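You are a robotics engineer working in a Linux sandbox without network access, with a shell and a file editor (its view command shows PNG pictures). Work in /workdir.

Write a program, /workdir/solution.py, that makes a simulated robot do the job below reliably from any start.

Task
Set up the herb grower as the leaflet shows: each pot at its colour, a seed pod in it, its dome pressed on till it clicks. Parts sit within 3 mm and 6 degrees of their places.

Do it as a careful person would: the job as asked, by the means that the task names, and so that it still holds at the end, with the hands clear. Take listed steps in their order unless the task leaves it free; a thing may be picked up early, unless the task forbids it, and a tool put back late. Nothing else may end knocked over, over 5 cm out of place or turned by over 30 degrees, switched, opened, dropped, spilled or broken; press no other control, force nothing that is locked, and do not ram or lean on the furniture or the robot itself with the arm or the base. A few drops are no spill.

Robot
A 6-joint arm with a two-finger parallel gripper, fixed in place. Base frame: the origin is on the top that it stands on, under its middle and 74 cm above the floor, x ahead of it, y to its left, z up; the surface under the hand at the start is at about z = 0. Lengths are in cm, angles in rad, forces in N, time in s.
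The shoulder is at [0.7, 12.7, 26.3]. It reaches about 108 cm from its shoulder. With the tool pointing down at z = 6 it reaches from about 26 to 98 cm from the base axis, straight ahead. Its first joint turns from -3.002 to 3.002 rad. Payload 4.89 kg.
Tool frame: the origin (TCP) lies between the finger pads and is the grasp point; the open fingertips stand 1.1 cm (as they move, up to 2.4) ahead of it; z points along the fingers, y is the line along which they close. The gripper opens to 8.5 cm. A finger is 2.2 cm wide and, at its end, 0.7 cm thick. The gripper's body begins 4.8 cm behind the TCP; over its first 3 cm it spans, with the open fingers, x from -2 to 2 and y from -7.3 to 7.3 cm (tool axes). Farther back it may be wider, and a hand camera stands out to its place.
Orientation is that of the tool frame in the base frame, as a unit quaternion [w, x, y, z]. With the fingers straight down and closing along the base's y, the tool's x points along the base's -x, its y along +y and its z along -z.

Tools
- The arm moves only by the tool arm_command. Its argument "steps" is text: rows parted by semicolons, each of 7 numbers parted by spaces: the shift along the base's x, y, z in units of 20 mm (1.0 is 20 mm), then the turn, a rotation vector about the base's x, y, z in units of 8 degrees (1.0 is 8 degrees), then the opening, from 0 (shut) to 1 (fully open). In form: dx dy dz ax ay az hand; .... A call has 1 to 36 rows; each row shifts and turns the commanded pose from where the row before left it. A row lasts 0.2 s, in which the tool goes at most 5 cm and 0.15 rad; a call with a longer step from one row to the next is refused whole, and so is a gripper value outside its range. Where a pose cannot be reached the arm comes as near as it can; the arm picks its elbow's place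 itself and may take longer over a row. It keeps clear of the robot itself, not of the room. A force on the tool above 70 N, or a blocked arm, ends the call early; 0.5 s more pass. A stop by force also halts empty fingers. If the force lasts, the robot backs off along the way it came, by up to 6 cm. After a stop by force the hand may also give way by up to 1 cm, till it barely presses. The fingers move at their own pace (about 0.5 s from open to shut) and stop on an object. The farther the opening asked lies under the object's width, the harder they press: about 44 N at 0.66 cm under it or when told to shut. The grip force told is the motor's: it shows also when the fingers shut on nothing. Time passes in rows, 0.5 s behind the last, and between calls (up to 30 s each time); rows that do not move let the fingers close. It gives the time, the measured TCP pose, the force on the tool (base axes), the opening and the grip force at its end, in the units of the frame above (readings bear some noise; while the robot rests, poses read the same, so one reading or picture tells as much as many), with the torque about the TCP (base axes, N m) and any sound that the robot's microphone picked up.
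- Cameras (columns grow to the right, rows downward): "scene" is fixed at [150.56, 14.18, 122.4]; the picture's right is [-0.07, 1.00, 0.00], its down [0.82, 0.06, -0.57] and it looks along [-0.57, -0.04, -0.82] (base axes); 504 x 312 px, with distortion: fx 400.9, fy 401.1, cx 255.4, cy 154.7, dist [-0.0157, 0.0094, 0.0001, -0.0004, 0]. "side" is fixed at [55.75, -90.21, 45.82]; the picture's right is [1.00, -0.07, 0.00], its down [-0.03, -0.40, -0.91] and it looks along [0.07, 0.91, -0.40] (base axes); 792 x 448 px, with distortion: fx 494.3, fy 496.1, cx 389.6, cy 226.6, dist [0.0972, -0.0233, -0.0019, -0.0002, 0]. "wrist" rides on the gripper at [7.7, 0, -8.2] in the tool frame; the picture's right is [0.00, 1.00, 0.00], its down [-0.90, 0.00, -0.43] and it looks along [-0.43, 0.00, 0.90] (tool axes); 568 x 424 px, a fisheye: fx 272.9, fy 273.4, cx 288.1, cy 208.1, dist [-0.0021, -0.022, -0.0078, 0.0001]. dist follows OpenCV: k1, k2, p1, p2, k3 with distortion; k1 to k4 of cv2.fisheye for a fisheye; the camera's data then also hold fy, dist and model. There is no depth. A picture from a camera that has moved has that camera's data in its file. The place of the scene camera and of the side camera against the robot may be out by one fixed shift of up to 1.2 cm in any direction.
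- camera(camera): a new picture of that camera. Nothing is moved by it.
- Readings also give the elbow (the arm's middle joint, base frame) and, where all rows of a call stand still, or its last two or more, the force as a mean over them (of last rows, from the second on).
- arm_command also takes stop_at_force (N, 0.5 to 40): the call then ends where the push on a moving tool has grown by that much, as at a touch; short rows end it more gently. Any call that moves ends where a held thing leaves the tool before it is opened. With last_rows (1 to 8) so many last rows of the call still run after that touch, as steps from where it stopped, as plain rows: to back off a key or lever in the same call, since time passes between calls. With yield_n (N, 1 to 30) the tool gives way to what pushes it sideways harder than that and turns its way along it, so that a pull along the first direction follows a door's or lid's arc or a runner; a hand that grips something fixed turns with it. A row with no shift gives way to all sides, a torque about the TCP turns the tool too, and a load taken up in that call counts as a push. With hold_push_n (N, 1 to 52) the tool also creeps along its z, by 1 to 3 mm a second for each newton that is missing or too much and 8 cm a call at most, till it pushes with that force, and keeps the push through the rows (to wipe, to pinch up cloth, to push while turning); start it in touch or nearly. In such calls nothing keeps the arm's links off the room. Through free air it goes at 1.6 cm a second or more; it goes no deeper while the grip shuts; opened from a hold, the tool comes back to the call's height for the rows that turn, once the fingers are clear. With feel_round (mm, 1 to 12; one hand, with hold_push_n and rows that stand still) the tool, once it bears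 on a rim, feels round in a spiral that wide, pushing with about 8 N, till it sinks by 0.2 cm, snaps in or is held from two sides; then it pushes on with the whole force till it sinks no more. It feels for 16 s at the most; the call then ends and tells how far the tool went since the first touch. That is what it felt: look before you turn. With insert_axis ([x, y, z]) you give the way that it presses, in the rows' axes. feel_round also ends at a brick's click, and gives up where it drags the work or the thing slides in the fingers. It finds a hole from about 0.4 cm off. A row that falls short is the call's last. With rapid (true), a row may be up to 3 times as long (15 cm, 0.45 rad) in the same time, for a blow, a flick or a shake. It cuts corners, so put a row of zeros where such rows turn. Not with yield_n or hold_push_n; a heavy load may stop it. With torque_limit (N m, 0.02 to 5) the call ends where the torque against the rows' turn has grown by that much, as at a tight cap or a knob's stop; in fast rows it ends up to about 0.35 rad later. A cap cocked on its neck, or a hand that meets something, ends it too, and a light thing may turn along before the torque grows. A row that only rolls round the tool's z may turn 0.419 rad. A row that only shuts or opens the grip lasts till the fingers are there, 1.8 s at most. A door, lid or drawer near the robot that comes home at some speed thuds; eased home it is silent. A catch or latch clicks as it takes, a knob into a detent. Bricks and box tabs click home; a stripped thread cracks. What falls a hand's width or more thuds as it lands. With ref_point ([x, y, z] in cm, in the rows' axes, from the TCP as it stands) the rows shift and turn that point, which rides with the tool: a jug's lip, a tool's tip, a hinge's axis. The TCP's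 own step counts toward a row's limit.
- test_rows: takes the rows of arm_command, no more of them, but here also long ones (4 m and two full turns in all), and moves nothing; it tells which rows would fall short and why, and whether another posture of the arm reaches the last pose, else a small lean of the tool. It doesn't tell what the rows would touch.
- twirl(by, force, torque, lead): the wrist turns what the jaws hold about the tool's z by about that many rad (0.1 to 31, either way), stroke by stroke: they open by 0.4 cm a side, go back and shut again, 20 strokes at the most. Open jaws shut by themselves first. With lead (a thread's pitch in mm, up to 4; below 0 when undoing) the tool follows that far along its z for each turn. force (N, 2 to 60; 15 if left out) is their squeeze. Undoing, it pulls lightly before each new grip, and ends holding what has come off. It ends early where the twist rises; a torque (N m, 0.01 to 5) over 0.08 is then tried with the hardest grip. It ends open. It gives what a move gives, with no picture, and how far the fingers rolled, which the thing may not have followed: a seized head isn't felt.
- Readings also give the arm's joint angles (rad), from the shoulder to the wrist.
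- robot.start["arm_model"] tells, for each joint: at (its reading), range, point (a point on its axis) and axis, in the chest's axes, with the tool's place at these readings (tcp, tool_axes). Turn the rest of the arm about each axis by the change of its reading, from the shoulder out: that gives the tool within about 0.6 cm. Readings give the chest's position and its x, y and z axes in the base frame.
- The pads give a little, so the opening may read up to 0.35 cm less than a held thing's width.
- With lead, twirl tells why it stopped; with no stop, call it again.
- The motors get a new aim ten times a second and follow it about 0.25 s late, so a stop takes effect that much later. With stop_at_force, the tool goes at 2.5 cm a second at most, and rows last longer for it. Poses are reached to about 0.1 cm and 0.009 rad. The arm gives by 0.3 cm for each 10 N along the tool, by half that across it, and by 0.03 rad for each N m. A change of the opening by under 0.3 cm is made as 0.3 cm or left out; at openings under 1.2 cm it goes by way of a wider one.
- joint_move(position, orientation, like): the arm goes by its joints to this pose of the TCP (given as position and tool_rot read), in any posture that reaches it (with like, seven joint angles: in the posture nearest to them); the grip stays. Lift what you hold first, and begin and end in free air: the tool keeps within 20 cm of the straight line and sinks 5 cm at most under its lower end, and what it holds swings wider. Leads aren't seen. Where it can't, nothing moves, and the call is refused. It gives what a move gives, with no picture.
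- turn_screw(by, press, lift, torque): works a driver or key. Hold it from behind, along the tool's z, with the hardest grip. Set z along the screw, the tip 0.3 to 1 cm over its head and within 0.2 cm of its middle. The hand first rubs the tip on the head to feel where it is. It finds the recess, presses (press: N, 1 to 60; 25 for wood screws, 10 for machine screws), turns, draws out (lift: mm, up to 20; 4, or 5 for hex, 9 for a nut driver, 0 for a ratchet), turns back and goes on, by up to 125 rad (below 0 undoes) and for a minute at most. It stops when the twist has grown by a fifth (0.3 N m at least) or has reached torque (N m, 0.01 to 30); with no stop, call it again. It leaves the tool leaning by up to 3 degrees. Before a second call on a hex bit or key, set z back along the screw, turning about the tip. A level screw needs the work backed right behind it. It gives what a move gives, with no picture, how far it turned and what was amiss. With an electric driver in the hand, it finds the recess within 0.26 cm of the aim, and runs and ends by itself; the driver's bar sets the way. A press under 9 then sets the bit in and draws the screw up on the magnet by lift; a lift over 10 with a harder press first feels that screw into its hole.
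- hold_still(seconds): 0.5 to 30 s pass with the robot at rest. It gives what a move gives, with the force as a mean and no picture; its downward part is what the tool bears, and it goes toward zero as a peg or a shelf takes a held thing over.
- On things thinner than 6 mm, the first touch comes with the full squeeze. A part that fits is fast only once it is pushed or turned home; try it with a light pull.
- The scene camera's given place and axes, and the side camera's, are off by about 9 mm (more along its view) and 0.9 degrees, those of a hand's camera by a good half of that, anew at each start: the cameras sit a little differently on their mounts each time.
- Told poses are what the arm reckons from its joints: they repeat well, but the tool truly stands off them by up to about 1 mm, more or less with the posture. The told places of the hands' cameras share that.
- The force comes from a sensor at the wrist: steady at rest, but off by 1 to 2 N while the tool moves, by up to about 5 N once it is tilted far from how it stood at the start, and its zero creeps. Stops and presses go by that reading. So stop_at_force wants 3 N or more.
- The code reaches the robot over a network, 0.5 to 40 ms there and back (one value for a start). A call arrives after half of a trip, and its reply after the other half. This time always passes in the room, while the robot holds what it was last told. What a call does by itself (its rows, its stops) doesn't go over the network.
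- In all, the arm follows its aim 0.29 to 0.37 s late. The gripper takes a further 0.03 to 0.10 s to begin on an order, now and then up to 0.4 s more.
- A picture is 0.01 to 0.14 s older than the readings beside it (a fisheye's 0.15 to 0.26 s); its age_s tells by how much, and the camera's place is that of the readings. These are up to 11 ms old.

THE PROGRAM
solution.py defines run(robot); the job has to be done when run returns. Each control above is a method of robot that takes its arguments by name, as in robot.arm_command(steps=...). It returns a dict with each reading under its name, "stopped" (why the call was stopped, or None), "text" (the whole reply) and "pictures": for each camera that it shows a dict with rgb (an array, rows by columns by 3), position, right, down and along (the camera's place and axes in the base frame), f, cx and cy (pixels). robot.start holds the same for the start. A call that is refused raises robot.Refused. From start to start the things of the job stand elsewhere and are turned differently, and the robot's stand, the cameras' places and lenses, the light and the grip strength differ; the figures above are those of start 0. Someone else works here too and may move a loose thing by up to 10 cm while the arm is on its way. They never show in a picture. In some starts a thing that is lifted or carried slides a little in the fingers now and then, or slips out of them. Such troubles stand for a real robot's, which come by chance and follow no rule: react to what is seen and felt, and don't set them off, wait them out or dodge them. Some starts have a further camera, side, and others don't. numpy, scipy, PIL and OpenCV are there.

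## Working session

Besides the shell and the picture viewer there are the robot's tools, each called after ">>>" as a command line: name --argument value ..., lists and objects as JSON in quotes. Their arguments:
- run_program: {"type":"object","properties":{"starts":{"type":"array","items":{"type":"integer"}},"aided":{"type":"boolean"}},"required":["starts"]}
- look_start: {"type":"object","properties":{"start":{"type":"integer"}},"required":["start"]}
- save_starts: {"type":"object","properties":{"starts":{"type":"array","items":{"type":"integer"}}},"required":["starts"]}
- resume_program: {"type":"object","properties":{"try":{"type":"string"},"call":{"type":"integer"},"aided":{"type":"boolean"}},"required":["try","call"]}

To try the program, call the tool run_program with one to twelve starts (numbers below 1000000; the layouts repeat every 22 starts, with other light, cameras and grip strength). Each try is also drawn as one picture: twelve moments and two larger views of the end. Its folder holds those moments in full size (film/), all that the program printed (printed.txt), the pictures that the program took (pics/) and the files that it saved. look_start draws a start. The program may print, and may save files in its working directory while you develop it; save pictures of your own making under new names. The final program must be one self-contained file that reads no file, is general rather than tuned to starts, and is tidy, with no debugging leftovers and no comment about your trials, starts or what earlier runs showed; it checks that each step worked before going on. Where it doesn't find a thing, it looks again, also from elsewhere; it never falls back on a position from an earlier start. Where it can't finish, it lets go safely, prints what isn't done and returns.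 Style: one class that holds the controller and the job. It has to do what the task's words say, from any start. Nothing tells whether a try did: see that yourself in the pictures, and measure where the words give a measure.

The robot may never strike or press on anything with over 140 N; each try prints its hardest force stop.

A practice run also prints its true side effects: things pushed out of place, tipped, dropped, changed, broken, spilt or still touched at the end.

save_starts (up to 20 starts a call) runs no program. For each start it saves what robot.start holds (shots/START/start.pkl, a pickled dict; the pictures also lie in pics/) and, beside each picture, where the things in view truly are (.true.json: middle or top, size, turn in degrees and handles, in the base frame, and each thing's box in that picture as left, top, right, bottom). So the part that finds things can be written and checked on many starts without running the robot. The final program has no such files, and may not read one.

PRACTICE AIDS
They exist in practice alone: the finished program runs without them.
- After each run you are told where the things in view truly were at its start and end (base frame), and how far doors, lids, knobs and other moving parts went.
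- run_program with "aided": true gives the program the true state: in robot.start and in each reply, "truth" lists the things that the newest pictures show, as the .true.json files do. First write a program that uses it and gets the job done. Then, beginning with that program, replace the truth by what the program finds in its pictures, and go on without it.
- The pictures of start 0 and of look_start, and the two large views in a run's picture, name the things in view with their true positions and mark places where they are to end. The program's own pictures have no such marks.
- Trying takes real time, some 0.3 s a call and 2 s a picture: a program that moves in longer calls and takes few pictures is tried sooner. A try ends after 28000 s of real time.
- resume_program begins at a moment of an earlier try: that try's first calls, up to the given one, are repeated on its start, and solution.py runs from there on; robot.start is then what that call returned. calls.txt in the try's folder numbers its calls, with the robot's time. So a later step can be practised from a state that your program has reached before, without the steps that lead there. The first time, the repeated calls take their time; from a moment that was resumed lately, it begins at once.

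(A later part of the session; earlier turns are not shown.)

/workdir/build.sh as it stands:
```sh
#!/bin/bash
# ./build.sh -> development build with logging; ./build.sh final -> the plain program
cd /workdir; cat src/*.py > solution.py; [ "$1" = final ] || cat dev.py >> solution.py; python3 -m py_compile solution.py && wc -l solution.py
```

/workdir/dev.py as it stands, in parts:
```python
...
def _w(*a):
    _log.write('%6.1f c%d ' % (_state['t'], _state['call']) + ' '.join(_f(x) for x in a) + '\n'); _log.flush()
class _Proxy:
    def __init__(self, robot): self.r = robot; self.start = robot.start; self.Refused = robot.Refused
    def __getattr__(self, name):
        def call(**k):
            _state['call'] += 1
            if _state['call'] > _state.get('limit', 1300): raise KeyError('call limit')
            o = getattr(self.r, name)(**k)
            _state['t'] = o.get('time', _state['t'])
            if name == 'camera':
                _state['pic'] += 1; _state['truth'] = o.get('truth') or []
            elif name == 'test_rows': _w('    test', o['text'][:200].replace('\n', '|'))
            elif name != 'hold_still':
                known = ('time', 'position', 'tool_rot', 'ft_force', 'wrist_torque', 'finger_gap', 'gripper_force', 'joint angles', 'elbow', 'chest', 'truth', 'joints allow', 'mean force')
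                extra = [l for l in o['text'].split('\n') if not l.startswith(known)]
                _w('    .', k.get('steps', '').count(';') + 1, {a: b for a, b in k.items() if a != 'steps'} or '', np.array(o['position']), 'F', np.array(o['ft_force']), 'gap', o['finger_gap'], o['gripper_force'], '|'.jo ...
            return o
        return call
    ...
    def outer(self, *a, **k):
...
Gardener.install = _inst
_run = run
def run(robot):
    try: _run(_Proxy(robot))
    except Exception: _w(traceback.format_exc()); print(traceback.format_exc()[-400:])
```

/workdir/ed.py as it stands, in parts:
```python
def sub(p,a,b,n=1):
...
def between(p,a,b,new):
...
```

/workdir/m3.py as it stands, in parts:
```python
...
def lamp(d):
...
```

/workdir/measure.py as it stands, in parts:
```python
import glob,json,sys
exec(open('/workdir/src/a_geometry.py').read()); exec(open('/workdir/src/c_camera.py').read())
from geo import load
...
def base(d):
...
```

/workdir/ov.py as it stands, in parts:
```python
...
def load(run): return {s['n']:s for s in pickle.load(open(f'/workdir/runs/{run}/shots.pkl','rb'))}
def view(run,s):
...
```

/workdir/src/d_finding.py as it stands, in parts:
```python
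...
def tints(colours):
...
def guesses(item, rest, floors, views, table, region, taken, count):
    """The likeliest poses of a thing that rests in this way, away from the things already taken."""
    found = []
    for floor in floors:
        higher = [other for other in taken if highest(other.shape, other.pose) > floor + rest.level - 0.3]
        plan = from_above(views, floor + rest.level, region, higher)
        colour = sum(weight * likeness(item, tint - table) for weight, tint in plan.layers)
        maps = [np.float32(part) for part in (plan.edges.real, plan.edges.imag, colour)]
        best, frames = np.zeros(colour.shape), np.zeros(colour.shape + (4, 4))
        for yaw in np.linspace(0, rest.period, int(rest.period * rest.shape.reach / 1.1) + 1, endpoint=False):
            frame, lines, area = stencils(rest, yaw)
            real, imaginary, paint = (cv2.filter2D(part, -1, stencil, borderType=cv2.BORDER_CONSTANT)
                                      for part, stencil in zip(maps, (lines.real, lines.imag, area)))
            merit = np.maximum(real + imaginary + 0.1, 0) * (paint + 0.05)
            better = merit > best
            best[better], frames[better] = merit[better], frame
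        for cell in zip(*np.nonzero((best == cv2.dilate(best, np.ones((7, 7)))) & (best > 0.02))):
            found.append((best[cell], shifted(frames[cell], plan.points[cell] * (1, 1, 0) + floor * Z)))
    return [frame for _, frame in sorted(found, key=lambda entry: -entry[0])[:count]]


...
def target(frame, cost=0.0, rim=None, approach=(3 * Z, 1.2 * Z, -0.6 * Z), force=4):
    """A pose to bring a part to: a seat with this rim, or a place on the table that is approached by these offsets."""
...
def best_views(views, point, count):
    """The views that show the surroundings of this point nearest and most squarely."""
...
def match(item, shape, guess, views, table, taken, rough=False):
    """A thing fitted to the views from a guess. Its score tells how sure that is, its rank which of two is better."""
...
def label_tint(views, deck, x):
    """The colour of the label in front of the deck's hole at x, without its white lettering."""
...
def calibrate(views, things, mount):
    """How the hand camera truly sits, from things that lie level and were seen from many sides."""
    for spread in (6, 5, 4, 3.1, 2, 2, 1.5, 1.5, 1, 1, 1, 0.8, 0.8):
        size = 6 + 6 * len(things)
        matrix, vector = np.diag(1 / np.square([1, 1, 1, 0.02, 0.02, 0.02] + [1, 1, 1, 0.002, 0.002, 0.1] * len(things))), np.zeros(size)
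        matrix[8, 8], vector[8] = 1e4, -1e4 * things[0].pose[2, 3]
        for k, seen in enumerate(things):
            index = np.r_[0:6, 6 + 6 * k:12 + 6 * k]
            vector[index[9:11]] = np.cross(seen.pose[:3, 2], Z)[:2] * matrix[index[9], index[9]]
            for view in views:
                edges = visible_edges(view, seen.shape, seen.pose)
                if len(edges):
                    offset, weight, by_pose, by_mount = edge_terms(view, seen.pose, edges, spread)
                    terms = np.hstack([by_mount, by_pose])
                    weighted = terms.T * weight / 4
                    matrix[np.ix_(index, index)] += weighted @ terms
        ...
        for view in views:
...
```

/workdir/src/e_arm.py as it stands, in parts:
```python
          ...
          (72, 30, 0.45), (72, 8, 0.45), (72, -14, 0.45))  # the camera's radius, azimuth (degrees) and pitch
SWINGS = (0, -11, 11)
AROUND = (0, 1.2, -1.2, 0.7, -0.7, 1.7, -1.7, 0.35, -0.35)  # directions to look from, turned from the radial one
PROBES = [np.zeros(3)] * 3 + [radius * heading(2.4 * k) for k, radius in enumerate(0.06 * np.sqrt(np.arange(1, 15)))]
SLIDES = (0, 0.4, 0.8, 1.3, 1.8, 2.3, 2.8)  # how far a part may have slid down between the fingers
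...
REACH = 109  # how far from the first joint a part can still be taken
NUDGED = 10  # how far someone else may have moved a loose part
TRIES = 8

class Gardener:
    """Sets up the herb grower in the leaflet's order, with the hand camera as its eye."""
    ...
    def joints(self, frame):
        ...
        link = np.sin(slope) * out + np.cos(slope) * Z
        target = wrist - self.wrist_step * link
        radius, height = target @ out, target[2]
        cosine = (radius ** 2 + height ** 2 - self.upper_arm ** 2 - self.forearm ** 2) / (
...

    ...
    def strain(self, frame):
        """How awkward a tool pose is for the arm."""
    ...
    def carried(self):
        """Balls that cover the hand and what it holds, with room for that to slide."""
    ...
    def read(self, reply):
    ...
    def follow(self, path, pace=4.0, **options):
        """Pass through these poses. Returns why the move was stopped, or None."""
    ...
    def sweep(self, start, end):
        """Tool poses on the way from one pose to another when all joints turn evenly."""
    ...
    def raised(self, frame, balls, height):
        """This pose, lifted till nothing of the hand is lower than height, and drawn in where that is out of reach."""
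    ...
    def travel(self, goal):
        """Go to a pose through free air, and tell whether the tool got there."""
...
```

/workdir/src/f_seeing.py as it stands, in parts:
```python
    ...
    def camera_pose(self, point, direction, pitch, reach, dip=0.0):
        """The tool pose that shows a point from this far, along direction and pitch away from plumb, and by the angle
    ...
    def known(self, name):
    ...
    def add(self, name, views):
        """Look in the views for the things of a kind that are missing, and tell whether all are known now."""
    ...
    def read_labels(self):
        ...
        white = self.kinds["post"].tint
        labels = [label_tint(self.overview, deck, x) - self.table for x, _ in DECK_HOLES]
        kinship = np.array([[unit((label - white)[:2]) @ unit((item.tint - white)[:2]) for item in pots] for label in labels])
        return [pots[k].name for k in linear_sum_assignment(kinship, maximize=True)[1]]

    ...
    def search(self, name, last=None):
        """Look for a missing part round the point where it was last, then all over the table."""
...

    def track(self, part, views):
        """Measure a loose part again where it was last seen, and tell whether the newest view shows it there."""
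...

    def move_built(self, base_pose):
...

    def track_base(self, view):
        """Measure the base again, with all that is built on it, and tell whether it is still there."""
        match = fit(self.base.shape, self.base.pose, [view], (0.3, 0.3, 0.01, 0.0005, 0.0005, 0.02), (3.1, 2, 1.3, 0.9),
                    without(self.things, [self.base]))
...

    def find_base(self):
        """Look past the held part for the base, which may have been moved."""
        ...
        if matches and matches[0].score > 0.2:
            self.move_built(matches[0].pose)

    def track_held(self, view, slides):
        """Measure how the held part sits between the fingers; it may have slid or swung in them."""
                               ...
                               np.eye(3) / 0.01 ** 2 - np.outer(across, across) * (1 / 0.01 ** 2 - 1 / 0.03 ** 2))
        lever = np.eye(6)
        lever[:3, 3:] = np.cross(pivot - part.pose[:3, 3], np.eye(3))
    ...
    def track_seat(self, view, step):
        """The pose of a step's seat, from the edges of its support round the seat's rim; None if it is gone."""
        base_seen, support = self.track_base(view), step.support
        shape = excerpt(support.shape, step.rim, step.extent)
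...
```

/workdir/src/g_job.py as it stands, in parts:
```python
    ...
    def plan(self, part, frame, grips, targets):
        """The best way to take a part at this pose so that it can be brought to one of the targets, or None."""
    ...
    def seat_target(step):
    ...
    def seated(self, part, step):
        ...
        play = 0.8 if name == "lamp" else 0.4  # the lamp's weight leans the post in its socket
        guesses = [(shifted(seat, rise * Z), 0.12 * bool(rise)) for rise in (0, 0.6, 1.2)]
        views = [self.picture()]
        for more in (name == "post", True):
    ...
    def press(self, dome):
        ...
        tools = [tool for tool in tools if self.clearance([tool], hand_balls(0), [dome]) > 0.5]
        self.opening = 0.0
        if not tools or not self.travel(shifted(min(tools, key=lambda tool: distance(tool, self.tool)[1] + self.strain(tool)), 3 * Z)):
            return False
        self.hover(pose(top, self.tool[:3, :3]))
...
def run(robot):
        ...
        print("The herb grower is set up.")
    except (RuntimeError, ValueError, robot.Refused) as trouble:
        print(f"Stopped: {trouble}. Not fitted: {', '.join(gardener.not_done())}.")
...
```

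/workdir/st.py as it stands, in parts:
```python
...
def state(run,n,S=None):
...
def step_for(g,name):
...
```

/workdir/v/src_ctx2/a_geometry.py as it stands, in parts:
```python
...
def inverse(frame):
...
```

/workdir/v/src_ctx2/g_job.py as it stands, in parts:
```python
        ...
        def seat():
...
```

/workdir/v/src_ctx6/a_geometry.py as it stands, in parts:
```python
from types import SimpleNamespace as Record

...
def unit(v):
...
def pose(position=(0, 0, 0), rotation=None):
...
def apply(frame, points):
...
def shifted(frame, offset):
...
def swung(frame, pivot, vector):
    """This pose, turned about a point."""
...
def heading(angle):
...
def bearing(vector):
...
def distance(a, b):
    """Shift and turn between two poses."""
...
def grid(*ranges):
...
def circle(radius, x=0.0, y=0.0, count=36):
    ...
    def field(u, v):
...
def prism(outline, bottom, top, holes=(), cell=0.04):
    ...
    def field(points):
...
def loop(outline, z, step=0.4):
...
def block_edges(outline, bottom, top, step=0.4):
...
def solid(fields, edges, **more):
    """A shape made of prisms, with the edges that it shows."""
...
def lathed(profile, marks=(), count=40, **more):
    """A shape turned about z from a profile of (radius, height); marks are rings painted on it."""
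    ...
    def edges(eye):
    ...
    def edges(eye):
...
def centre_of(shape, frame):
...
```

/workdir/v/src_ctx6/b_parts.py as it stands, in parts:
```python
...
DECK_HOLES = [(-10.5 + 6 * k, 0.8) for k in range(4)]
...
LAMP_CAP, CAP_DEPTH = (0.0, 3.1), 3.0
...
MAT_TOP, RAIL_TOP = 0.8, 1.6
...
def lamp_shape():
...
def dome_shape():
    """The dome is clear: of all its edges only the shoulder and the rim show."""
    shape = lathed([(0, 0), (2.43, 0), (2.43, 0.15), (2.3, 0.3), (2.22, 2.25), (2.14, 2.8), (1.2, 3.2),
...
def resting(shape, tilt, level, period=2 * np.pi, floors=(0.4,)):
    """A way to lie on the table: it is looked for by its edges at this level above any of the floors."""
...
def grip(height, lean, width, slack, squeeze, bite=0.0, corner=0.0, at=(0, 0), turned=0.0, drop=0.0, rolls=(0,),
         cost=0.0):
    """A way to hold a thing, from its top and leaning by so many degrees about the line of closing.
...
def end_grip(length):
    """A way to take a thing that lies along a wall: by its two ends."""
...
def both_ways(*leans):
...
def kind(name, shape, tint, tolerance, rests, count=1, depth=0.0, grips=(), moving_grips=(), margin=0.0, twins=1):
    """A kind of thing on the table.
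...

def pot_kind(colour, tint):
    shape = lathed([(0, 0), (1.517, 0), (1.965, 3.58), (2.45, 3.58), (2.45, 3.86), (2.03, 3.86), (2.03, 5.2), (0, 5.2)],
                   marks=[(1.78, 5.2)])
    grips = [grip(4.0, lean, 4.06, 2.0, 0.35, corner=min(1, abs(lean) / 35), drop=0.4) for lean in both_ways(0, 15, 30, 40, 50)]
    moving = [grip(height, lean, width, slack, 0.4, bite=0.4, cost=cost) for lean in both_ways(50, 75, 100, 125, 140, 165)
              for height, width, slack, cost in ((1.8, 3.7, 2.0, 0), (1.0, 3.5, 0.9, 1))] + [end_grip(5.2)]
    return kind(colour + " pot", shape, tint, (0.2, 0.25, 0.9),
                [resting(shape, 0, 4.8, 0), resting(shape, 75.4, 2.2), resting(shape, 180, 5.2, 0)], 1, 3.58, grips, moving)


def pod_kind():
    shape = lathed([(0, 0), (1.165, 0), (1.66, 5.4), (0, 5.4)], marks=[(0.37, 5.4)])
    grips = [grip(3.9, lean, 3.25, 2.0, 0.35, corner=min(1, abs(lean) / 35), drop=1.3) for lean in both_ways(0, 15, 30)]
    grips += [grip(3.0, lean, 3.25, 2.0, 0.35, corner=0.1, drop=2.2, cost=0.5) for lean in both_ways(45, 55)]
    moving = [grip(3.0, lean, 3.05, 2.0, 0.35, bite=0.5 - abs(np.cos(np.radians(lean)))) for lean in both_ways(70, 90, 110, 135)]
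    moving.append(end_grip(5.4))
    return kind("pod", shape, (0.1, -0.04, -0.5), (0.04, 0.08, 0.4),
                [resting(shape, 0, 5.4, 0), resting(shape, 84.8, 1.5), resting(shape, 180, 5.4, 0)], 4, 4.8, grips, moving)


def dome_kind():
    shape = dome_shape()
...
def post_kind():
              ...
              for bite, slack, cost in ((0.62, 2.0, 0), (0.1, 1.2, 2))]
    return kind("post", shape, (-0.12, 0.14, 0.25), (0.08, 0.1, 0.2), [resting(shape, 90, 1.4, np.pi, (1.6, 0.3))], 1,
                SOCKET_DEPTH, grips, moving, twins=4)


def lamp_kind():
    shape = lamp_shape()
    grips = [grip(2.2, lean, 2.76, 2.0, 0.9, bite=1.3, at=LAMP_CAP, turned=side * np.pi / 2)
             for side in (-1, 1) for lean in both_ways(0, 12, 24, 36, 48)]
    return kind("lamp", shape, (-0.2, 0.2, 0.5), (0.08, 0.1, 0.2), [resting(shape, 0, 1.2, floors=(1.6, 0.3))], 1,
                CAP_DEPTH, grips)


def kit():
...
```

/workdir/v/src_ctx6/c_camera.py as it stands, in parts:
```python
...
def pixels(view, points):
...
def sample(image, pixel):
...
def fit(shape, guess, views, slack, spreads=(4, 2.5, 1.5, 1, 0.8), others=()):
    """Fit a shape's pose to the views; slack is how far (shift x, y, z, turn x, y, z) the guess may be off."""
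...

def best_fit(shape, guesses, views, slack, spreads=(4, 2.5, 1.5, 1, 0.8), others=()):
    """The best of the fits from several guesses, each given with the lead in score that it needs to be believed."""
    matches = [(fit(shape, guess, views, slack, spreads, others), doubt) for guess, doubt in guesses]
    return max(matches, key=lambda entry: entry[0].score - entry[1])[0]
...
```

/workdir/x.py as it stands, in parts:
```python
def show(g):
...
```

```bash
cd /workdir && cat > e1.py <<'E'
from ed import *
between('src/b_parts.py','def lamp_kind','    return kind("lamp"','''def lamp_kind():
    """The lamp is held by its cap, at best with one finger above the neck: so its weight cannot swing it."""
    shape = lamp_shape()
    grips = [grip(2.6, lean, 2.76, 1.6, 0.9, bite=1.05 - abs(lean) / 60, at=LAMP_CAP, turned=turned)
             for turned in (0, np.pi) for lean in both_ways(0, 12, 24, 36)]
    grips += [grip(2.2, lean, 2.76, 2.0, 0.9, bite=1.3, at=LAMP_CAP, turned=side * np.pi / 2, cost=2 + side / 2)
              for side in (-1, 1) for lean in both_ways(0, 12, 24, 36, 48)]
''')
sub('src/f_seeing.py','def track_base(self, view):','def track_base(self, views):')
sub('src/f_seeing.py','self.base.pose, [view], (0.3','self.base.pose, views, (0.3')
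sub('src/f_seeing.py','self.track_base(view), step','self.track_base([view]), step')
sub('src/f_seeing.py','''            self.move_built(matches[0].pose)
''','''            self.move_built(matches[0].pose)
            self.track_base(views)
''')
E
python3 e1.py; cat > t46.py <<'E'
from st import *
import re,glob
for run in sorted(p[5:] for p in glob.glob('runs/023*')):
    S=load(run)
    for l in open(f'runs/{run}/log.txt'):
        m=re.search(r' c(\d+) >> find_base',l)
        if not m: continue
        ns=[n for n in sorted(S) if S[n]['call']>int(m[1])][:6]; s=S[ns[0]]; g=state(run,ns[0],S)
        st=[x for x in pickle.load(open(f'runs/{run}/steps.pkl','rb')) if x and x['call']<=s['call']][-1]
        g.built=[g.things[j] for j in range(len(g.things)) if j==0 or (g.things[j].kind.grips and g.things[j].kind.name!=s['held'][0] and np.abs(apply(inverse(g.base.pose),g.things[j].pose[:3,3])[:2]/(15,6.5)).max()<1)]
        g.held=g.known(s['held'][0])[0]; g.held.in_hand=s['held'][1]
        views=[view(run,S[n]) for n in ns]; it=iter((views[:3],views[3:])); g.look_at=lambda *a:next(it)
        t=[t for n in ns for t in S[n]['truth'] if t['name'].startswith('herb')][0]; out=[]
        def note(w,x):
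            x=x[0] if w=='find_base' else x
            out.append('%.2f d%.2f y%.1f'%(x.score,np.linalg.norm((x.pose[:3,3]-g.stock[0].pose[:3,3])[:2]),np.degrees(bearing(x.pose[:3,0])-bearing(g.stock[0].pose[:3,0]))))
        g.note=note; g.find_base(); print(run[-3:],s['held'][0],*out,sep=' | ',flush=True)
E
cat > t47.py <<'E'
from st import *
import glob
done=set()
for run in sorted((p[5:] for p in glob.glob('runs/0[12]*') if os.path.exists(p+'/steps.pkl')),reverse=True) if (os:=__import__('os')) else ():
    i=int(run.split('start')[1])%22
    steps=[x for x in pickle.load(open(f'runs/{run}/steps.pkl','rb')) if x]
    if i in done or not steps or steps[-1]['name']!='lamp' or steps[0]['name']!='deck': continue
    S=load(run); ns=[n for n in sorted(S) if S[n]['call']>steps[-1]['call']]
    if not ns: continue
    done.add(i); g=state(run,ns[0],S); lamp=g.known('lamp')[0]
    p=g.plan(lamp,lamp.pose,lamp.kind.grips,[g.seat_target(step_for(g,'lamp'))])
    print(i,lamp.pose[:2,3].round(),p and ('cost %.1f lean %.0f family %.1f'%(p.cost,np.degrees(p.hold.lean),p.hold.cost)),flush=True)
E
(OMP_NUM_THREADS=1 python3 t46.py > v/o1.txt 2>&1 & OMP_NUM_THREADS=1 python3 t47.py > v/o2.txt 2>&1; wait); cat v/o1.txt; sort -n v/o2.txt
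```

```text
368 | deck | 0.72 d0.05 y-0.1 | 0.75 d0.03 y-0.1
368 | lamp | 0.59 d0.18 y0.0 | 0.82 d0.03 y0.1
400 | deck | 0.72 d0.03 y0.0 | 0.80 d0.01 y0.0
400 | lamp | 0.60 d0.25 y0.1 | 0.71 d0.00 y0.1
401 | deck | 0.48 d0.29 y1.9 | 0.69 d0.02 y0.2
401 | post | 0.60 d0.03 y0.3 | 0.79 d0.01 y0.2
401 | lamp | 0.55 d0.23 y0.2 | 0.78 d0.03 y0.1
402 | lamp | 0.41 d0.05 y-0.0 | 0.79 d0.03 y0.0
403 | deck | 0.69 d0.06 y-0.0 | 0.74 d0.05 y0.0
403 | lamp | 0.55 d0.14 y-0.2 | 0.81 d0.05 y-0.1
404 | lamp | 0.57 d0.10 y-0.0 | 0.70 d0.08 y0.0
406 | deck | 0.68 d0.03 y0.0 | 0.67 d0.04 y0.1
406 | lamp | 0.51 d0.08 y0.1 | 0.78 d0.03 y0.1
407 | deck | 0.68 d0.01 y-0.0 | 0.67 d0.03 y0.0
407 | lamp | 0.54 d0.21 y0.2 | 0.84 d0.03 y0.0
408 | deck | 0.70 d0.02 y-0.0 | 0.68 d0.03 y0.1
408 | lamp | 0.54 d0.07 y0.2 | 0.76 d0.06 y0.1
410 | deck | 0.72 d0.02 y0.0 | 0.70 d0.03 y-0.0
0 [94. 29.] cost -0.0 lean -36 family 0.0
1 [89.  8.] cost -1.6 lean 0 family 0.0
3 [88. 22.] cost -1.3 lean 0 family 0.0
4 [93. 30.] cost -0.4 lean -24 family 0.0
5 [90. 24.] cost -1.5 lean 0 family 0.0
6 [90. 28.] cost -1.0 lean -12 family 0.0
7 [96. 29.] cost 1.2 lean 24 family 1.5
8 [91. 22.] cost -1.2 lean -12 family 0.0
9 [96. 26.] cost 0.3 lean 36 family 0.0
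10 [94. 24.] cost -0.7 lean -24 family 0.0
11 [90. 19.] cost -1.6 lean 0 family 0.0
12 [88. 19.] cost -1.6 lean 0 family 0.0
13 [91. 22.] cost -1.0 lean -12 family 0.0
14 [87. 17.] cost -1.6 lean 0 family 0.0
15 [91. 22.] cost -1.1 lean -12 family 0.0
16 [83. 18.] cost -1.7 lean 0 family 0.0
17 [96. 31.] cost 0.6 lean -36 family 0.0
18 [96. 26.] cost 1.2 lean 24 family 1.5
19 [97. 28.] cost 1.2 lean -36 family 0.0
21 [89. 21.] cost -1.6 lean 0 family 0.0
```

```bash
cd /workdir && awk 'length>120{print FILENAME":"FNR": "$0}' src/*.py; grep -n "note(\|terms\b" src/*.py | grep -v edge_terms | cut -c1-110; python3 -m pyflakes solution.py 2>&1 | head -3
```

```text
src/b_parts.py:28:     return solid([prism(plate, 0, 10.6, cell=0.2), prism(circle(8.5, 6), 0, 34, cell=0.2)], block_edges(plate, 0, 10.6, 2))
src/b_parts.py:56:     return solid([prism(board, 0, 0.8, holes)], [loop(board, 0)] + [loop(part, 0.8) for part in [board] + holes + labels])
src/b_parts.py:140:     grips = [grip(4.0, lean, 4.06, 2.0, 0.35, corner=min(1, abs(lean) / 35), drop=0.4) for lean in both_ways(0, 15, 30, 40, 50)]
src/b_parts.py:141:     moving = [grip(height, lean, width, slack, 0.4, bite=0.4, cost=cost) for lean in both_ways(50, 75, 100, 125, 140, 165)
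src/b_parts.py:144:                 [resting(shape, 0, 4.8, 0), resting(shape, 75.4, 2.2), resting(shape, 180, 5.2, 0)], 1, 3.58, grips, moving)
src/b_parts.py:151:     moving = [grip(3.0, lean, 3.05, 2.0, 0.35, bite=0.5 - abs(np.cos(np.radians(lean)))) for lean in both_ways(70, 90, 110, 135)]
src/b_parts.py:154:                 [resting(shape, 0, 5.4, 0), resting(shape, 84.8, 1.5), resting(shape, 180, 5.4, 0)], 4, 4.8, grips, moving)
src/b_parts.py:184:     return kind("deck", shape, (-0.04, -0.1, 0.2), (0.1, 0.1, 0.25), [resting(shape, 0, 0.8, floors=(1.6, 0.3))], 1, 0.8,
src/d_finding.py:57:         weight = vacant * (sample(view.free, at) > 0.9) * (sight[..., 2] / length) ** 4 * np.minimum(40 / length, 1.5) ** 2
src/d_finding.py:84:     inside = rest.shape.field(apply(inverse(frame), grid(steps + middle[0], steps + middle[1], [0.5, rest.level - 0.3])))
src/d_finding.py:215:     trials = [match(part.kind, shape, swung(frame, centre_of(shape, frame), spin), views, table, taken, True) for spin in spins]
src/d_finding.py:265:     seen = np.vstack([tints(sample(view.smooth, pixels(view, points))) for view in best_views(views, points.mean(0), 2)])
src/d_finding.py:273:         matrix, vector = np.diag(1 / np.square([1, 1, 1, 0.02, 0.02, 0.02] + [1, 1, 1, 0.002, 0.002, 0.1] * len(things))), np.zeros(size)
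src/e_arm.py:4: SURVEY = ((28, 30, 0.2), (28, -15, 0.2), (28, -60, 0.2), (48, -52, 0.25), (48, -24, 0.25), (48, 4, 0.25), (48, 32, 0.25),
src/f_seeing.py:23:             self.follow(self.sweep(self.tool, self.raised(self.camera_pose(eye, direction, pitch, 0), self.carried(), 28)))
src/f_seeing.py:96:         kinship = np.array([[unit((label - white)[:2]) @ unit((item.tint - white)[:2]) for item in pots] for label in labels])
src/f_seeing.py:109:         rough = [part for part in rough if np.linalg.norm((centre_of(part.shape, part.pose) - self.shoulder)[:2]) < REACH]
src/f_seeing.py:184:         guesses = [(shifted(swung(part.pose, pivot, swing * across), -slide * Z), 0.12 * bool(slide) + 0.18 * bool(swing))
src/f_seeing.py:187:         stiffness = block_diag(np.eye(3) / 0.15 ** 2 + np.outer(upward, upward) / 0.04 ** 2 + np.outer(across, across) / 0.08 ** 2,
src/g_job.py:214:             found = best_fit(part.shape, guesses, views, (0.15, 0.15, 0.05, 0.03, 0.03, 0.02), (3.1, 2, 1.3, 0.9), others)
src/g_job.py:222:                 part.pose = fit(part.shape, seat, views, (0.07, 0.07, 0.005, lean, lean, 0.01), (2, 1.3, 0.9), others).pose
src/g_job.py:234:         if not tools or not self.travel(shifted(min(tools, key=lambda tool: distance(tool, self.tool)[1] + self.strain(tool)), 3 * Z)):
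src/d_finding.py:186:    part.terms = fitted.score, colour, misfit(part, taken)
src/d_finding.py:282:                    terms = np.hstack([by_mount, by_pose])
src/d_finding.py:283:                    weighted = terms.T * weight / 4
src/d_finding.py:284:                    matrix[np.ix_(index, index)] += weighted @ terms
src/f_seeing.py:115:                self.note("rough", part, part.score)
src/f_seeing.py:117:                self.note("close", part, part.score, part.terms)
src/f_seeing.py:160:        self.note("base", match)
src/f_seeing.py:173:        self.note("find_base", matches)
src/f_seeing.py:193:        self.note("held", match, part.pose)
src/f_seeing.py:203:        self.note("seat", match)
src/g_job.py:192:            self.note("height", height, aside)
src/g_job.py:216:            self.note("seated", found, seat, paint(part, views, self.table, others))
src/g_job.py:330:    def note(self, *words):
python3.13: No module named pyflakes
```

```bash
cd /workdir && cat > e1.py <<'E'
from ed import *
import re
A,B,C,D,E_,F,G=['src/'+n for n in ('a_geometry.py','b_parts.py','c_camera.py','d_finding.py','e_arm.py','f_seeing.py','g_job.py')]
sub(A,'from types import','''"""Sets up the herb grower: deck, gauge, pots by their labels, pods, domes, post and lamp.

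The hand camera surveys the table, and models of the kit's parts are fitted to the edges in its pictures. Each part is
measured again just before it is taken, and once more in the hand above its seat. It is lowered under a force limit and
then checked in its seat. A part that has been moved or has slipped is looked for and taken anew.
"""
from types import''')
sub(B,'''    return solid([prism(plate, 0, 10.6, cell=0.2), prism(circle(8.5, 6), 0, 34, cell=0.2)], block_edges(plate, 0, 10.6, 2))''',
'''    return solid([prism(plate, 0, 10.6, cell=0.2), prism(circle(8.5, 6), 0, 34, cell=0.2)],
                 block_edges(plate, 0, 10.6, 2))''')
sub(B,'''    return solid([prism(board, 0, 0.8, holes)], [loop(board, 0)] + [loop(part, 0.8) for part in [board] + holes + labels])''',
'''    return solid([prism(board, 0, 0.8, holes)],
                 [loop(board, 0)] + [loop(outline, 0.8) for outline in [board] + holes + labels])''')
between(B,'def pot_kind','def pod_kind','''def pot_kind(colour, tint):
    profile = [(0, 0), (1.517, 0), (1.965, 3.58), (2.45, 3.58), (2.45, 3.86), (2.03, 3.86), (2.03, 5.2), (0, 5.2)]
    shape = lathed(profile, marks=[(1.78, 5.2)])
    rests = [resting(shape, 0, 4.8, 0), resting(shape, 75.4, 2.2), resting(shape, 180, 5.2, 0)]
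    grips = [grip(4.0, lean, 4.06, 2.0, 0.35, corner=min(1, abs(lean) / 35), drop=0.4)
             for lean in both_ways(0, 15, 30, 40, 50)]
    moving = [grip(height, lean, width, slack, 0.4, bite=0.4, cost=cost)
              for lean in both_ways(50, 75, 100, 125, 140, 165)
              for height, width, slack, cost in ((1.8, 3.7, 2.0, 0), (1.0, 3.5, 0.9, 1))]
    return kind(colour + " pot", shape, tint, (0.2, 0.25, 0.9), rests, 1, 3.58, grips, moving + [end_grip(5.2)])


''')
between(B,'def pod_kind','def dome_kind','''def pod_kind():
    shape = lathed([(0, 0), (1.165, 0), (1.66, 5.4), (0, 5.4)], marks=[(0.37, 5.4)])
    rests = [resting(shape, 0, 5.4, 0), resting(shape, 84.8, 1.5), resting(shape, 180, 5.4, 0)]
    grips = [grip(3.9, lean, 3.25, 2.0, 0.35, corner=min(1, abs(lean) / 35), drop=1.3) for lean in both_ways(0, 15, 30)]
    grips += [grip(3.0, lean, 3.25, 2.0, 0.35, corner=0.1, drop=2.2, cost=0.5) for lean in both_ways(45, 55)]
    moving = [grip(3.0, lean, 3.05, 2.0, 0.35, bite=0.5 - abs(np.cos(np.radians(lean))))
              for lean in both_ways(70, 90, 110, 135)]
    return kind("pod", shape, (0.1, -0.04, -0.5), (0.04, 0.08, 0.4), rests, 4, 4.8, grips, moving + [end_grip(5.4)])


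''')
sub(B,'''    return kind("deck", shape, (-0.04, -0.1, 0.2), (0.1, 0.1, 0.25), [resting(shape, 0, 0.8, floors=(1.6, 0.3))], 1, 0.8,
                grips)''','''    return kind("deck", shape, (-0.04, -0.1, 0.2), (0.1, 0.1, 0.25),
                [resting(shape, 0, 0.8, floors=(RAIL_TOP, 0.3))], 1, 0.8, grips)''')
sub(B,'''    return kind("post", shape, (-0.12, 0.14, 0.25), (0.08, 0.1, 0.2), [resting(shape, 90, 1.4, np.pi, (1.6, 0.3))], 1,
                SOCKET_DEPTH, grips, moving, twins=4)''','''    return kind("post", shape, (-0.12, 0.14, 0.25), (0.08, 0.1, 0.2),
                [resting(shape, 90, 1.4, np.pi, (RAIL_TOP, 0.3))], 1, SOCKET_DEPTH, grips, moving, twins=4)''')
sub(B,'''    return kind("lamp", shape, (-0.2, 0.2, 0.5), (0.08, 0.1, 0.2), [resting(shape, 0, 1.2, floors=(1.6, 0.3))], 1,
                CAP_DEPTH, grips)''','''    return kind("lamp", shape, (-0.2, 0.2, 0.5), (0.08, 0.1, 0.2),
                [resting(shape, 0, 1.2, floors=(RAIL_TOP, 0.3))], 1, CAP_DEPTH, grips)''')
sub(B,'"""The dome is clear: of all its edges only the shoulder and the rim show."""','"""The dome is clear, so only its shoulder and its rim count as edges."""')
sub(C,'def best_fit(shape, guesses, views','def best_fit(shape, trials, views')
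sub(C,'for guess, doubt in guesses]','for guess, doubt in trials]')
sub(D,'''        weight = vacant * (sample(view.free, at) > 0.9) * (sight[..., 2] / length) ** 4 * np.minimum(40 / length, 1.5) ** 2
''','''        weight = (sight[..., 2] / length) ** 4 * np.minimum(40 / length, 1.5) ** 2
        weight *= vacant & (sample(view.free, at) > 0.9)
''')
sub(D,'''    inside = rest.shape.field(apply(inverse(frame), grid(steps + middle[0], steps + middle[1], [0.5, rest.level - 0.3])))
''','''    probes = grid(steps + middle[0], steps + middle[1], [0.5, rest.level - 0.3])
    inside = rest.shape.field(apply(inverse(frame), probes))
''')
sub(D,'real, imaginary, paint = (cv2','real, imaginary, share = (cv2'); sub(D,'(paint + 0.05)','(share + 0.05)')
sub(D,'''    trials = [match(part.kind, shape, swung(frame, centre_of(shape, frame), spin), views, table, taken, True) for spin in spins]
''','''    trials = [match(part.kind, shape, swung(frame, centre_of(shape, frame), spin), views, table, taken, rough=True)
              for spin in spins]
''')
sub(D,'''    seen = np.vstack([tints(sample(view.smooth, pixels(view, points))) for view in best_views(views, points.mean(0), 2)])
''','''    near = best_views(views, points.mean(0), 2)
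    seen = np.vstack([tints(sample(view.smooth, pixels(view, points))) for view in near])
''')
sub(D,'''    for spread in (6, 5, 4, 3.1, 2, 2, 1.5, 1.5, 1, 1, 1, 0.8, 0.8):
        size = 6 + 6 * len(things)
        matrix, vector = np.diag(1 / np.square([1, 1, 1, 0.02, 0.02, 0.02] + [1, 1, 1, 0.002, 0.002, 0.1] * len(things))), np.zeros(size)
''','''    slack = [1, 1, 1, 0.02, 0.02, 0.02] + [1, 1, 1, 0.002, 0.002, 0.1] * len(things)
    for spread in (6, 5, 4, 3.1, 2, 2, 1.5, 1.5, 1, 1, 1, 0.8, 0.8):
        matrix, vector = np.diag(1 / np.square(slack)), np.zeros(len(slack))
''')
between(E_,'SURVEY =','SWINGS','''SURVEY = ((28, 30, 0.2), (28, -15, 0.2), (28, -60, 0.2), (48, -52, 0.25), (48, -24, 0.25), (48, 4, 0.25),
          (48, 32, 0.25), (72, 30, 0.45), (72, 8, 0.45), (72, -14, 0.45))  # camera: radius, azimuth (degrees), pitch
''')
sub(E_,'SWINGS = (0, -11, 11)','SWINGS = (0, -11, 11)  # degrees by which further surveys are turned')
sub(E_,'''PROBES = [np.zeros(3)] * 3 + [radius * heading(2.4 * k) for k, radius in enumerate(0.06 * np.sqrt(np.arange(1, 15)))]''',
'''PROBES = [np.zeros(3)] * 3 + [0.06 * np.sqrt(k + 1) * heading(2.4 * k) for k in range(14)]  # a spiral round a seat''')
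sub(E_,'TRIES = 8','TRIES = 8  # how often a part is taken up before the job is given up')
sub(E_,'''        target = wrist - self.wrist_step * link
        radius, height = target @ out, target[2]''','''        bend = wrist - self.wrist_step * link
        radius, height = bend @ out, bend[2]''')
sub(F,'''            self.follow(self.sweep(self.tool, self.raised(self.camera_pose(eye, direction, pitch, 0), self.carried(), 28)))
''','''            goal = self.raised(self.camera_pose(eye, direction, pitch, 0), self.carried(), 28)
            self.follow(self.sweep(self.tool, goal))
''')
sub(F,'''        labels = [label_tint(self.overview, deck, x) - self.table for x, _ in DECK_HOLES]
        kinship = np.array([[unit((label - white)[:2]) @ unit((item.tint - white)[:2]) for item in pots] for label in labels])
''','''        labels = np.array([label_tint(self.overview, deck, x) - self.table - white for x, _ in DECK_HOLES])
        kinship = unit(labels[:, :2]) @ unit([(item.tint - white)[:2] for item in pots]).T
''')
sub(F,'''        rough = [part for part in rough if np.linalg.norm((centre_of(part.shape, part.pose) - self.shoulder)[:2]) < REACH]
''','''        rough = [part for part in rough if np.hypot(*(centre_of(part.shape, part.pose) - self.shoulder)[:2]) < REACH]
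''')
between(F,'        guesses = [(shifted(swung','        lever = np.eye','''        trials = [(shifted(swung(part.pose, pivot, swing * across), -slide * Z),
                   0.12 * bool(slide) + 0.18 * bool(swing)) for slide in slides for swing in (0, -0.1, 0.1, -0.25, 0.25)]
        trials[1:] = [trial for trial in trials[1:] if part.shape.field(apply(inverse(trial[0]), pads)).min() < 0]
        vertical, sideways = np.outer(upward, upward), np.outer(across, across)
        stiffness = block_diag(np.eye(3) / 0.15 ** 2 + vertical / 0.04 ** 2 + sideways / 0.08 ** 2,
                               (np.eye(3) - sideways) / 0.01 ** 2 + sideways / 0.03 ** 2)
''')
s=open(F).read(); i=s.index('    def track(self')
t=s[i:]; t=re.sub(r'\bmatch\b','found',t); t=re.sub(r'(?<![_a-z])guesses\b','trials',t); open(F,'w').write(s[:i]+t)
sub(G,'''        guesses = [(shifted(seat, rise * Z), 0.12 * bool(rise)) for rise in (0, 0.6, 1.2)]
''','''        trials = [(shifted(seat, rise * Z), 0.12 * bool(rise)) for rise in (0, 0.6, 1.2)]
        slack, spreads = (0.15, 0.15, 0.05, 0.03, 0.03, 0.02), (3.1, 2, 1.3, 0.9)
''')
sub(G,'best_fit(part.shape, guesses, views, (0.15, 0.15, 0.05, 0.03, 0.03, 0.02), (3.1, 2, 1.3, 0.9), others)','best_fit(part.shape, trials, views, slack, spreads, others)')
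sub(G,'(0.07, 0.07, 0.005, lean, lean, 0.01), (2, 1.3, 0.9), others).pose','(0.07, 0.07, 0.005, lean, lean, 0.01), spreads[1:], others).pose')
sub(G,'''        self.opening = 0.0
        if not tools or not self.travel(shifted(min(tools, key=lambda tool: distance(tool, self.tool)[1] + self.strain(tool)), 3 * Z)):
''','''        tools.sort(key=lambda tool: distance(tool, self.tool)[1] + self.strain(tool))
        self.opening = 0.0
        if not tools or not self.travel(shifted(tools[0], 3 * Z)):
''')
open('build.sh','w').write('''#!/bin/bash
# ./build.sh -> development build with logging; ./build.sh final -> the plain program
cd /workdir; cat src/*.py > solution.py
if [ "$1" = final ]; then python3 - <<'P'
import re
s=open('solution.py').read()
s=s.replace('\\n    def note(self, *words):\\n        pass\\n','')
s=re.sub(r'(?m)^ *(self\\.note\\(|part\\.terms =).*\\n','',s); s=re.sub(r'\\n{4,}','\\n\\n\\n',s)
open('solution.py','w').write(s)
P
else cat dev.py >> solution.py; fi; python3 -m py_compile solution.py && wc -l solution.py
''')
E
python3 e1.py && ./build.sh final && awk 'length>120{print FNR": "$0}' solution.py; grep -n "note(\|\.terms" solution.py; sed -n '/def track(self/,/def move_built/p;/def track_held/,/choosing how/p' solution.py; timeout 300 ./par.sh t3b.py 3 9; python3 t47.py | head -3
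```

```text
1700 solution.py
1340:                    0.12 * bool(slide) + 0.18 * bool(swing)) for slide in slides for swing in (0, -0.1, 0.1, -0.25, 0.25)]
1582:                 part.pose = fit(part.shape, seat, views, (0.07, 0.07, 0.005, lean, lean, 0.01), spreads[1:], others).pose
    def track(self, part, views):
        """Measure a loose part again where it was last seen, and tell whether the newest view shows it there."""
        lean, others = 0.05 if part.shape.round else 0.008, without(self.things, [part])
        trials = rest_guesses(part, views[-1].eye[:3, 3])
        found = best_fit(part.shape, trials, views, (0.3, 0.3, 0.04, lean, lean, 0.05), others=others)
        if agreement(part.shape, found.pose, views[-1:], others) < 0.3:
            return False
        part.pose = found.pose
        return True

    def move_built(self, base_pose):
    def track_held(self, view, slides):
        """Measure how the held part sits between the fingers; it may have slid or swung in them."""
        part = self.held
        part.pose = self.tool @ part.in_hand
        pads = apply(self.tool, grid([-1, 0, 1], [0], fingertip(self.gap) - np.arange(3)))
        pivot, across, upward = pads[4], self.tool[:3, 1], self.tool[:3, :3] @ part.upward
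        trials = [(shifted(swung(part.pose, pivot, swing * across), -slide * Z),
                   0.12 * bool(slide) + 0.18 * bool(swing)) for slide in slides for swing in (0, -0.1, 0.1, -0.25, 0.25)]
        trials[1:] = [trial for trial in trials[1:] if part.shape.field(apply(inverse(trial[0]), pads)).min() < 0]
        vertical, sideways = np.outer(upward, upward), np.outer(across, across)
        stiffness = block_diag(np.eye(3) / 0.15 ** 2 + vertical / 0.04 ** 2 + sideways / 0.08 ** 2,
                               (np.eye(3) - sideways) / 0.01 ** 2 + sideways / 0.03 ** 2)
        lever = np.eye(6)
        lever[:3, 3:] = np.cross(pivot - part.pose[:3, 3], np.eye(3))
        found = best_fit(part.shape, trials, [view], lever.T @ stiffness @ lever, (2.5, 1.8, 1.3, 0.9),
                         without(self.things, [part]))
        if found.score > 0.33:
            part.pose, part.in_hand = found.pose, inverse(self.tool) @ found.pose

    def track_seat(self, view, step):
        """The pose of a step's seat, from the edges of its support round the seat's rim; None if it is gone."""
        base_seen, support = self.track_base([view]), step.support
        shape = excerpt(support.shape, step.rim, step.extent)
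        found = fit(shape, support.pose, [view], (0.07, 0.07, 0.005, 0.0005, 0.0005, 0.002), (1.5, 1, 0.8),
                    without(self.things, [support]))
        if base_seen or found.score > 0.45:
            return (found.pose if found.score > 0.3 else support.pose) @ step.place
        return None

    # ------------------------------------------------------------ choosing how to hold a part
3 ba76/26 de79/58 le68/43 la70/53 po71/15 gr59/24 pu53/24 ye50/24 re61/14 po75/26 do52/10 ga48/26 31s
9 ba72/34 de70/51 le73/38 la66/51 po58/22 gr49/21 pu52/20 ye54/21 re53/14 po70/21 do47/10 ga39/26 31s
14 [87. 17.] cost -1.6 lean 0 family 0.0
12 [88. 19.] cost -1.6 lean 0 family 0.0
11 [90. 19.] cost -1.6 lean 0 family 0.0Traceback (most recent call last):
  File "/workdir/t47.py", line 12, in <module>
    print(i,lamp.pose[:2,3].round(),p and ('cost %.1f lean %.0f family %.1f'%(p.cost,np.degrees(p.hold.lean),p.hold.cost)),flush=True)
    ~~~~~^^^^^^^^^^^^^^^^^^^^^^^^^^^^^^^^^^^^^^^^^^^^^^^^^^^^^^^^^^^^^^^^^^^^^^^^^^^^^^^^^^^^^^^^^^^^^^^^^^^^^^^^^^^^^^^^^^^^^^^^^^^^^
BrokenPipeError: [Errno 32] Broken pipe
Exception ignored on flushing sys.stdout:
BrokenPipeError: [Errno 32] Broken pipe
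```

```bash
cd /workdir && cat > e1.py <<'E'
from ed import *
F,G='src/f_seeing.py','src/g_job.py'
sub(F,'''                   0.12 * bool(slide) + 0.18 * bool(swing)) for slide in slides for swing in (0, -0.1, 0.1, -0.25, 0.25)]''',
'''                   0.12 * bool(slide) + 0.18 * bool(swing))
                  for slide in slides for swing in (0, -0.1, 0.1, -0.25, 0.25)]''')
sub(G,'''                part.pose = fit(part.shape, seat, views, (0.07, 0.07, 0.005, lean, lean, 0.01), spreads[1:], others).pose''',
'''                snug = (0.07, 0.07, 0.005, lean, lean, 0.01)
                part.pose = fit(part.shape, seat, views, snug, spreads[1:], others).pose''')
sub(G,'except (RuntimeError, ValueError, robot.Refused) as trouble','except Exception as trouble')
sub('dev.py','class _Proxy:','class _Limit(BaseException): pass\nclass _Proxy:')
sub('dev.py',"raise KeyError('call limit')","raise _Limit('call limit')")
sub('dev.py',"    except Exception: _w(traceback","    except BaseException: _w(traceback")
sub('dev.py',"_run = run\n","_work = Gardener.work\ndef _wk(self):\n    try: _work(self)\n    except Exception: _w(traceback.format_exc()); raise\nGardener.work = _wk\n_run = run\n")
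E
python3 e1.py && ./build.sh
```

```text
1809 solution.py
```

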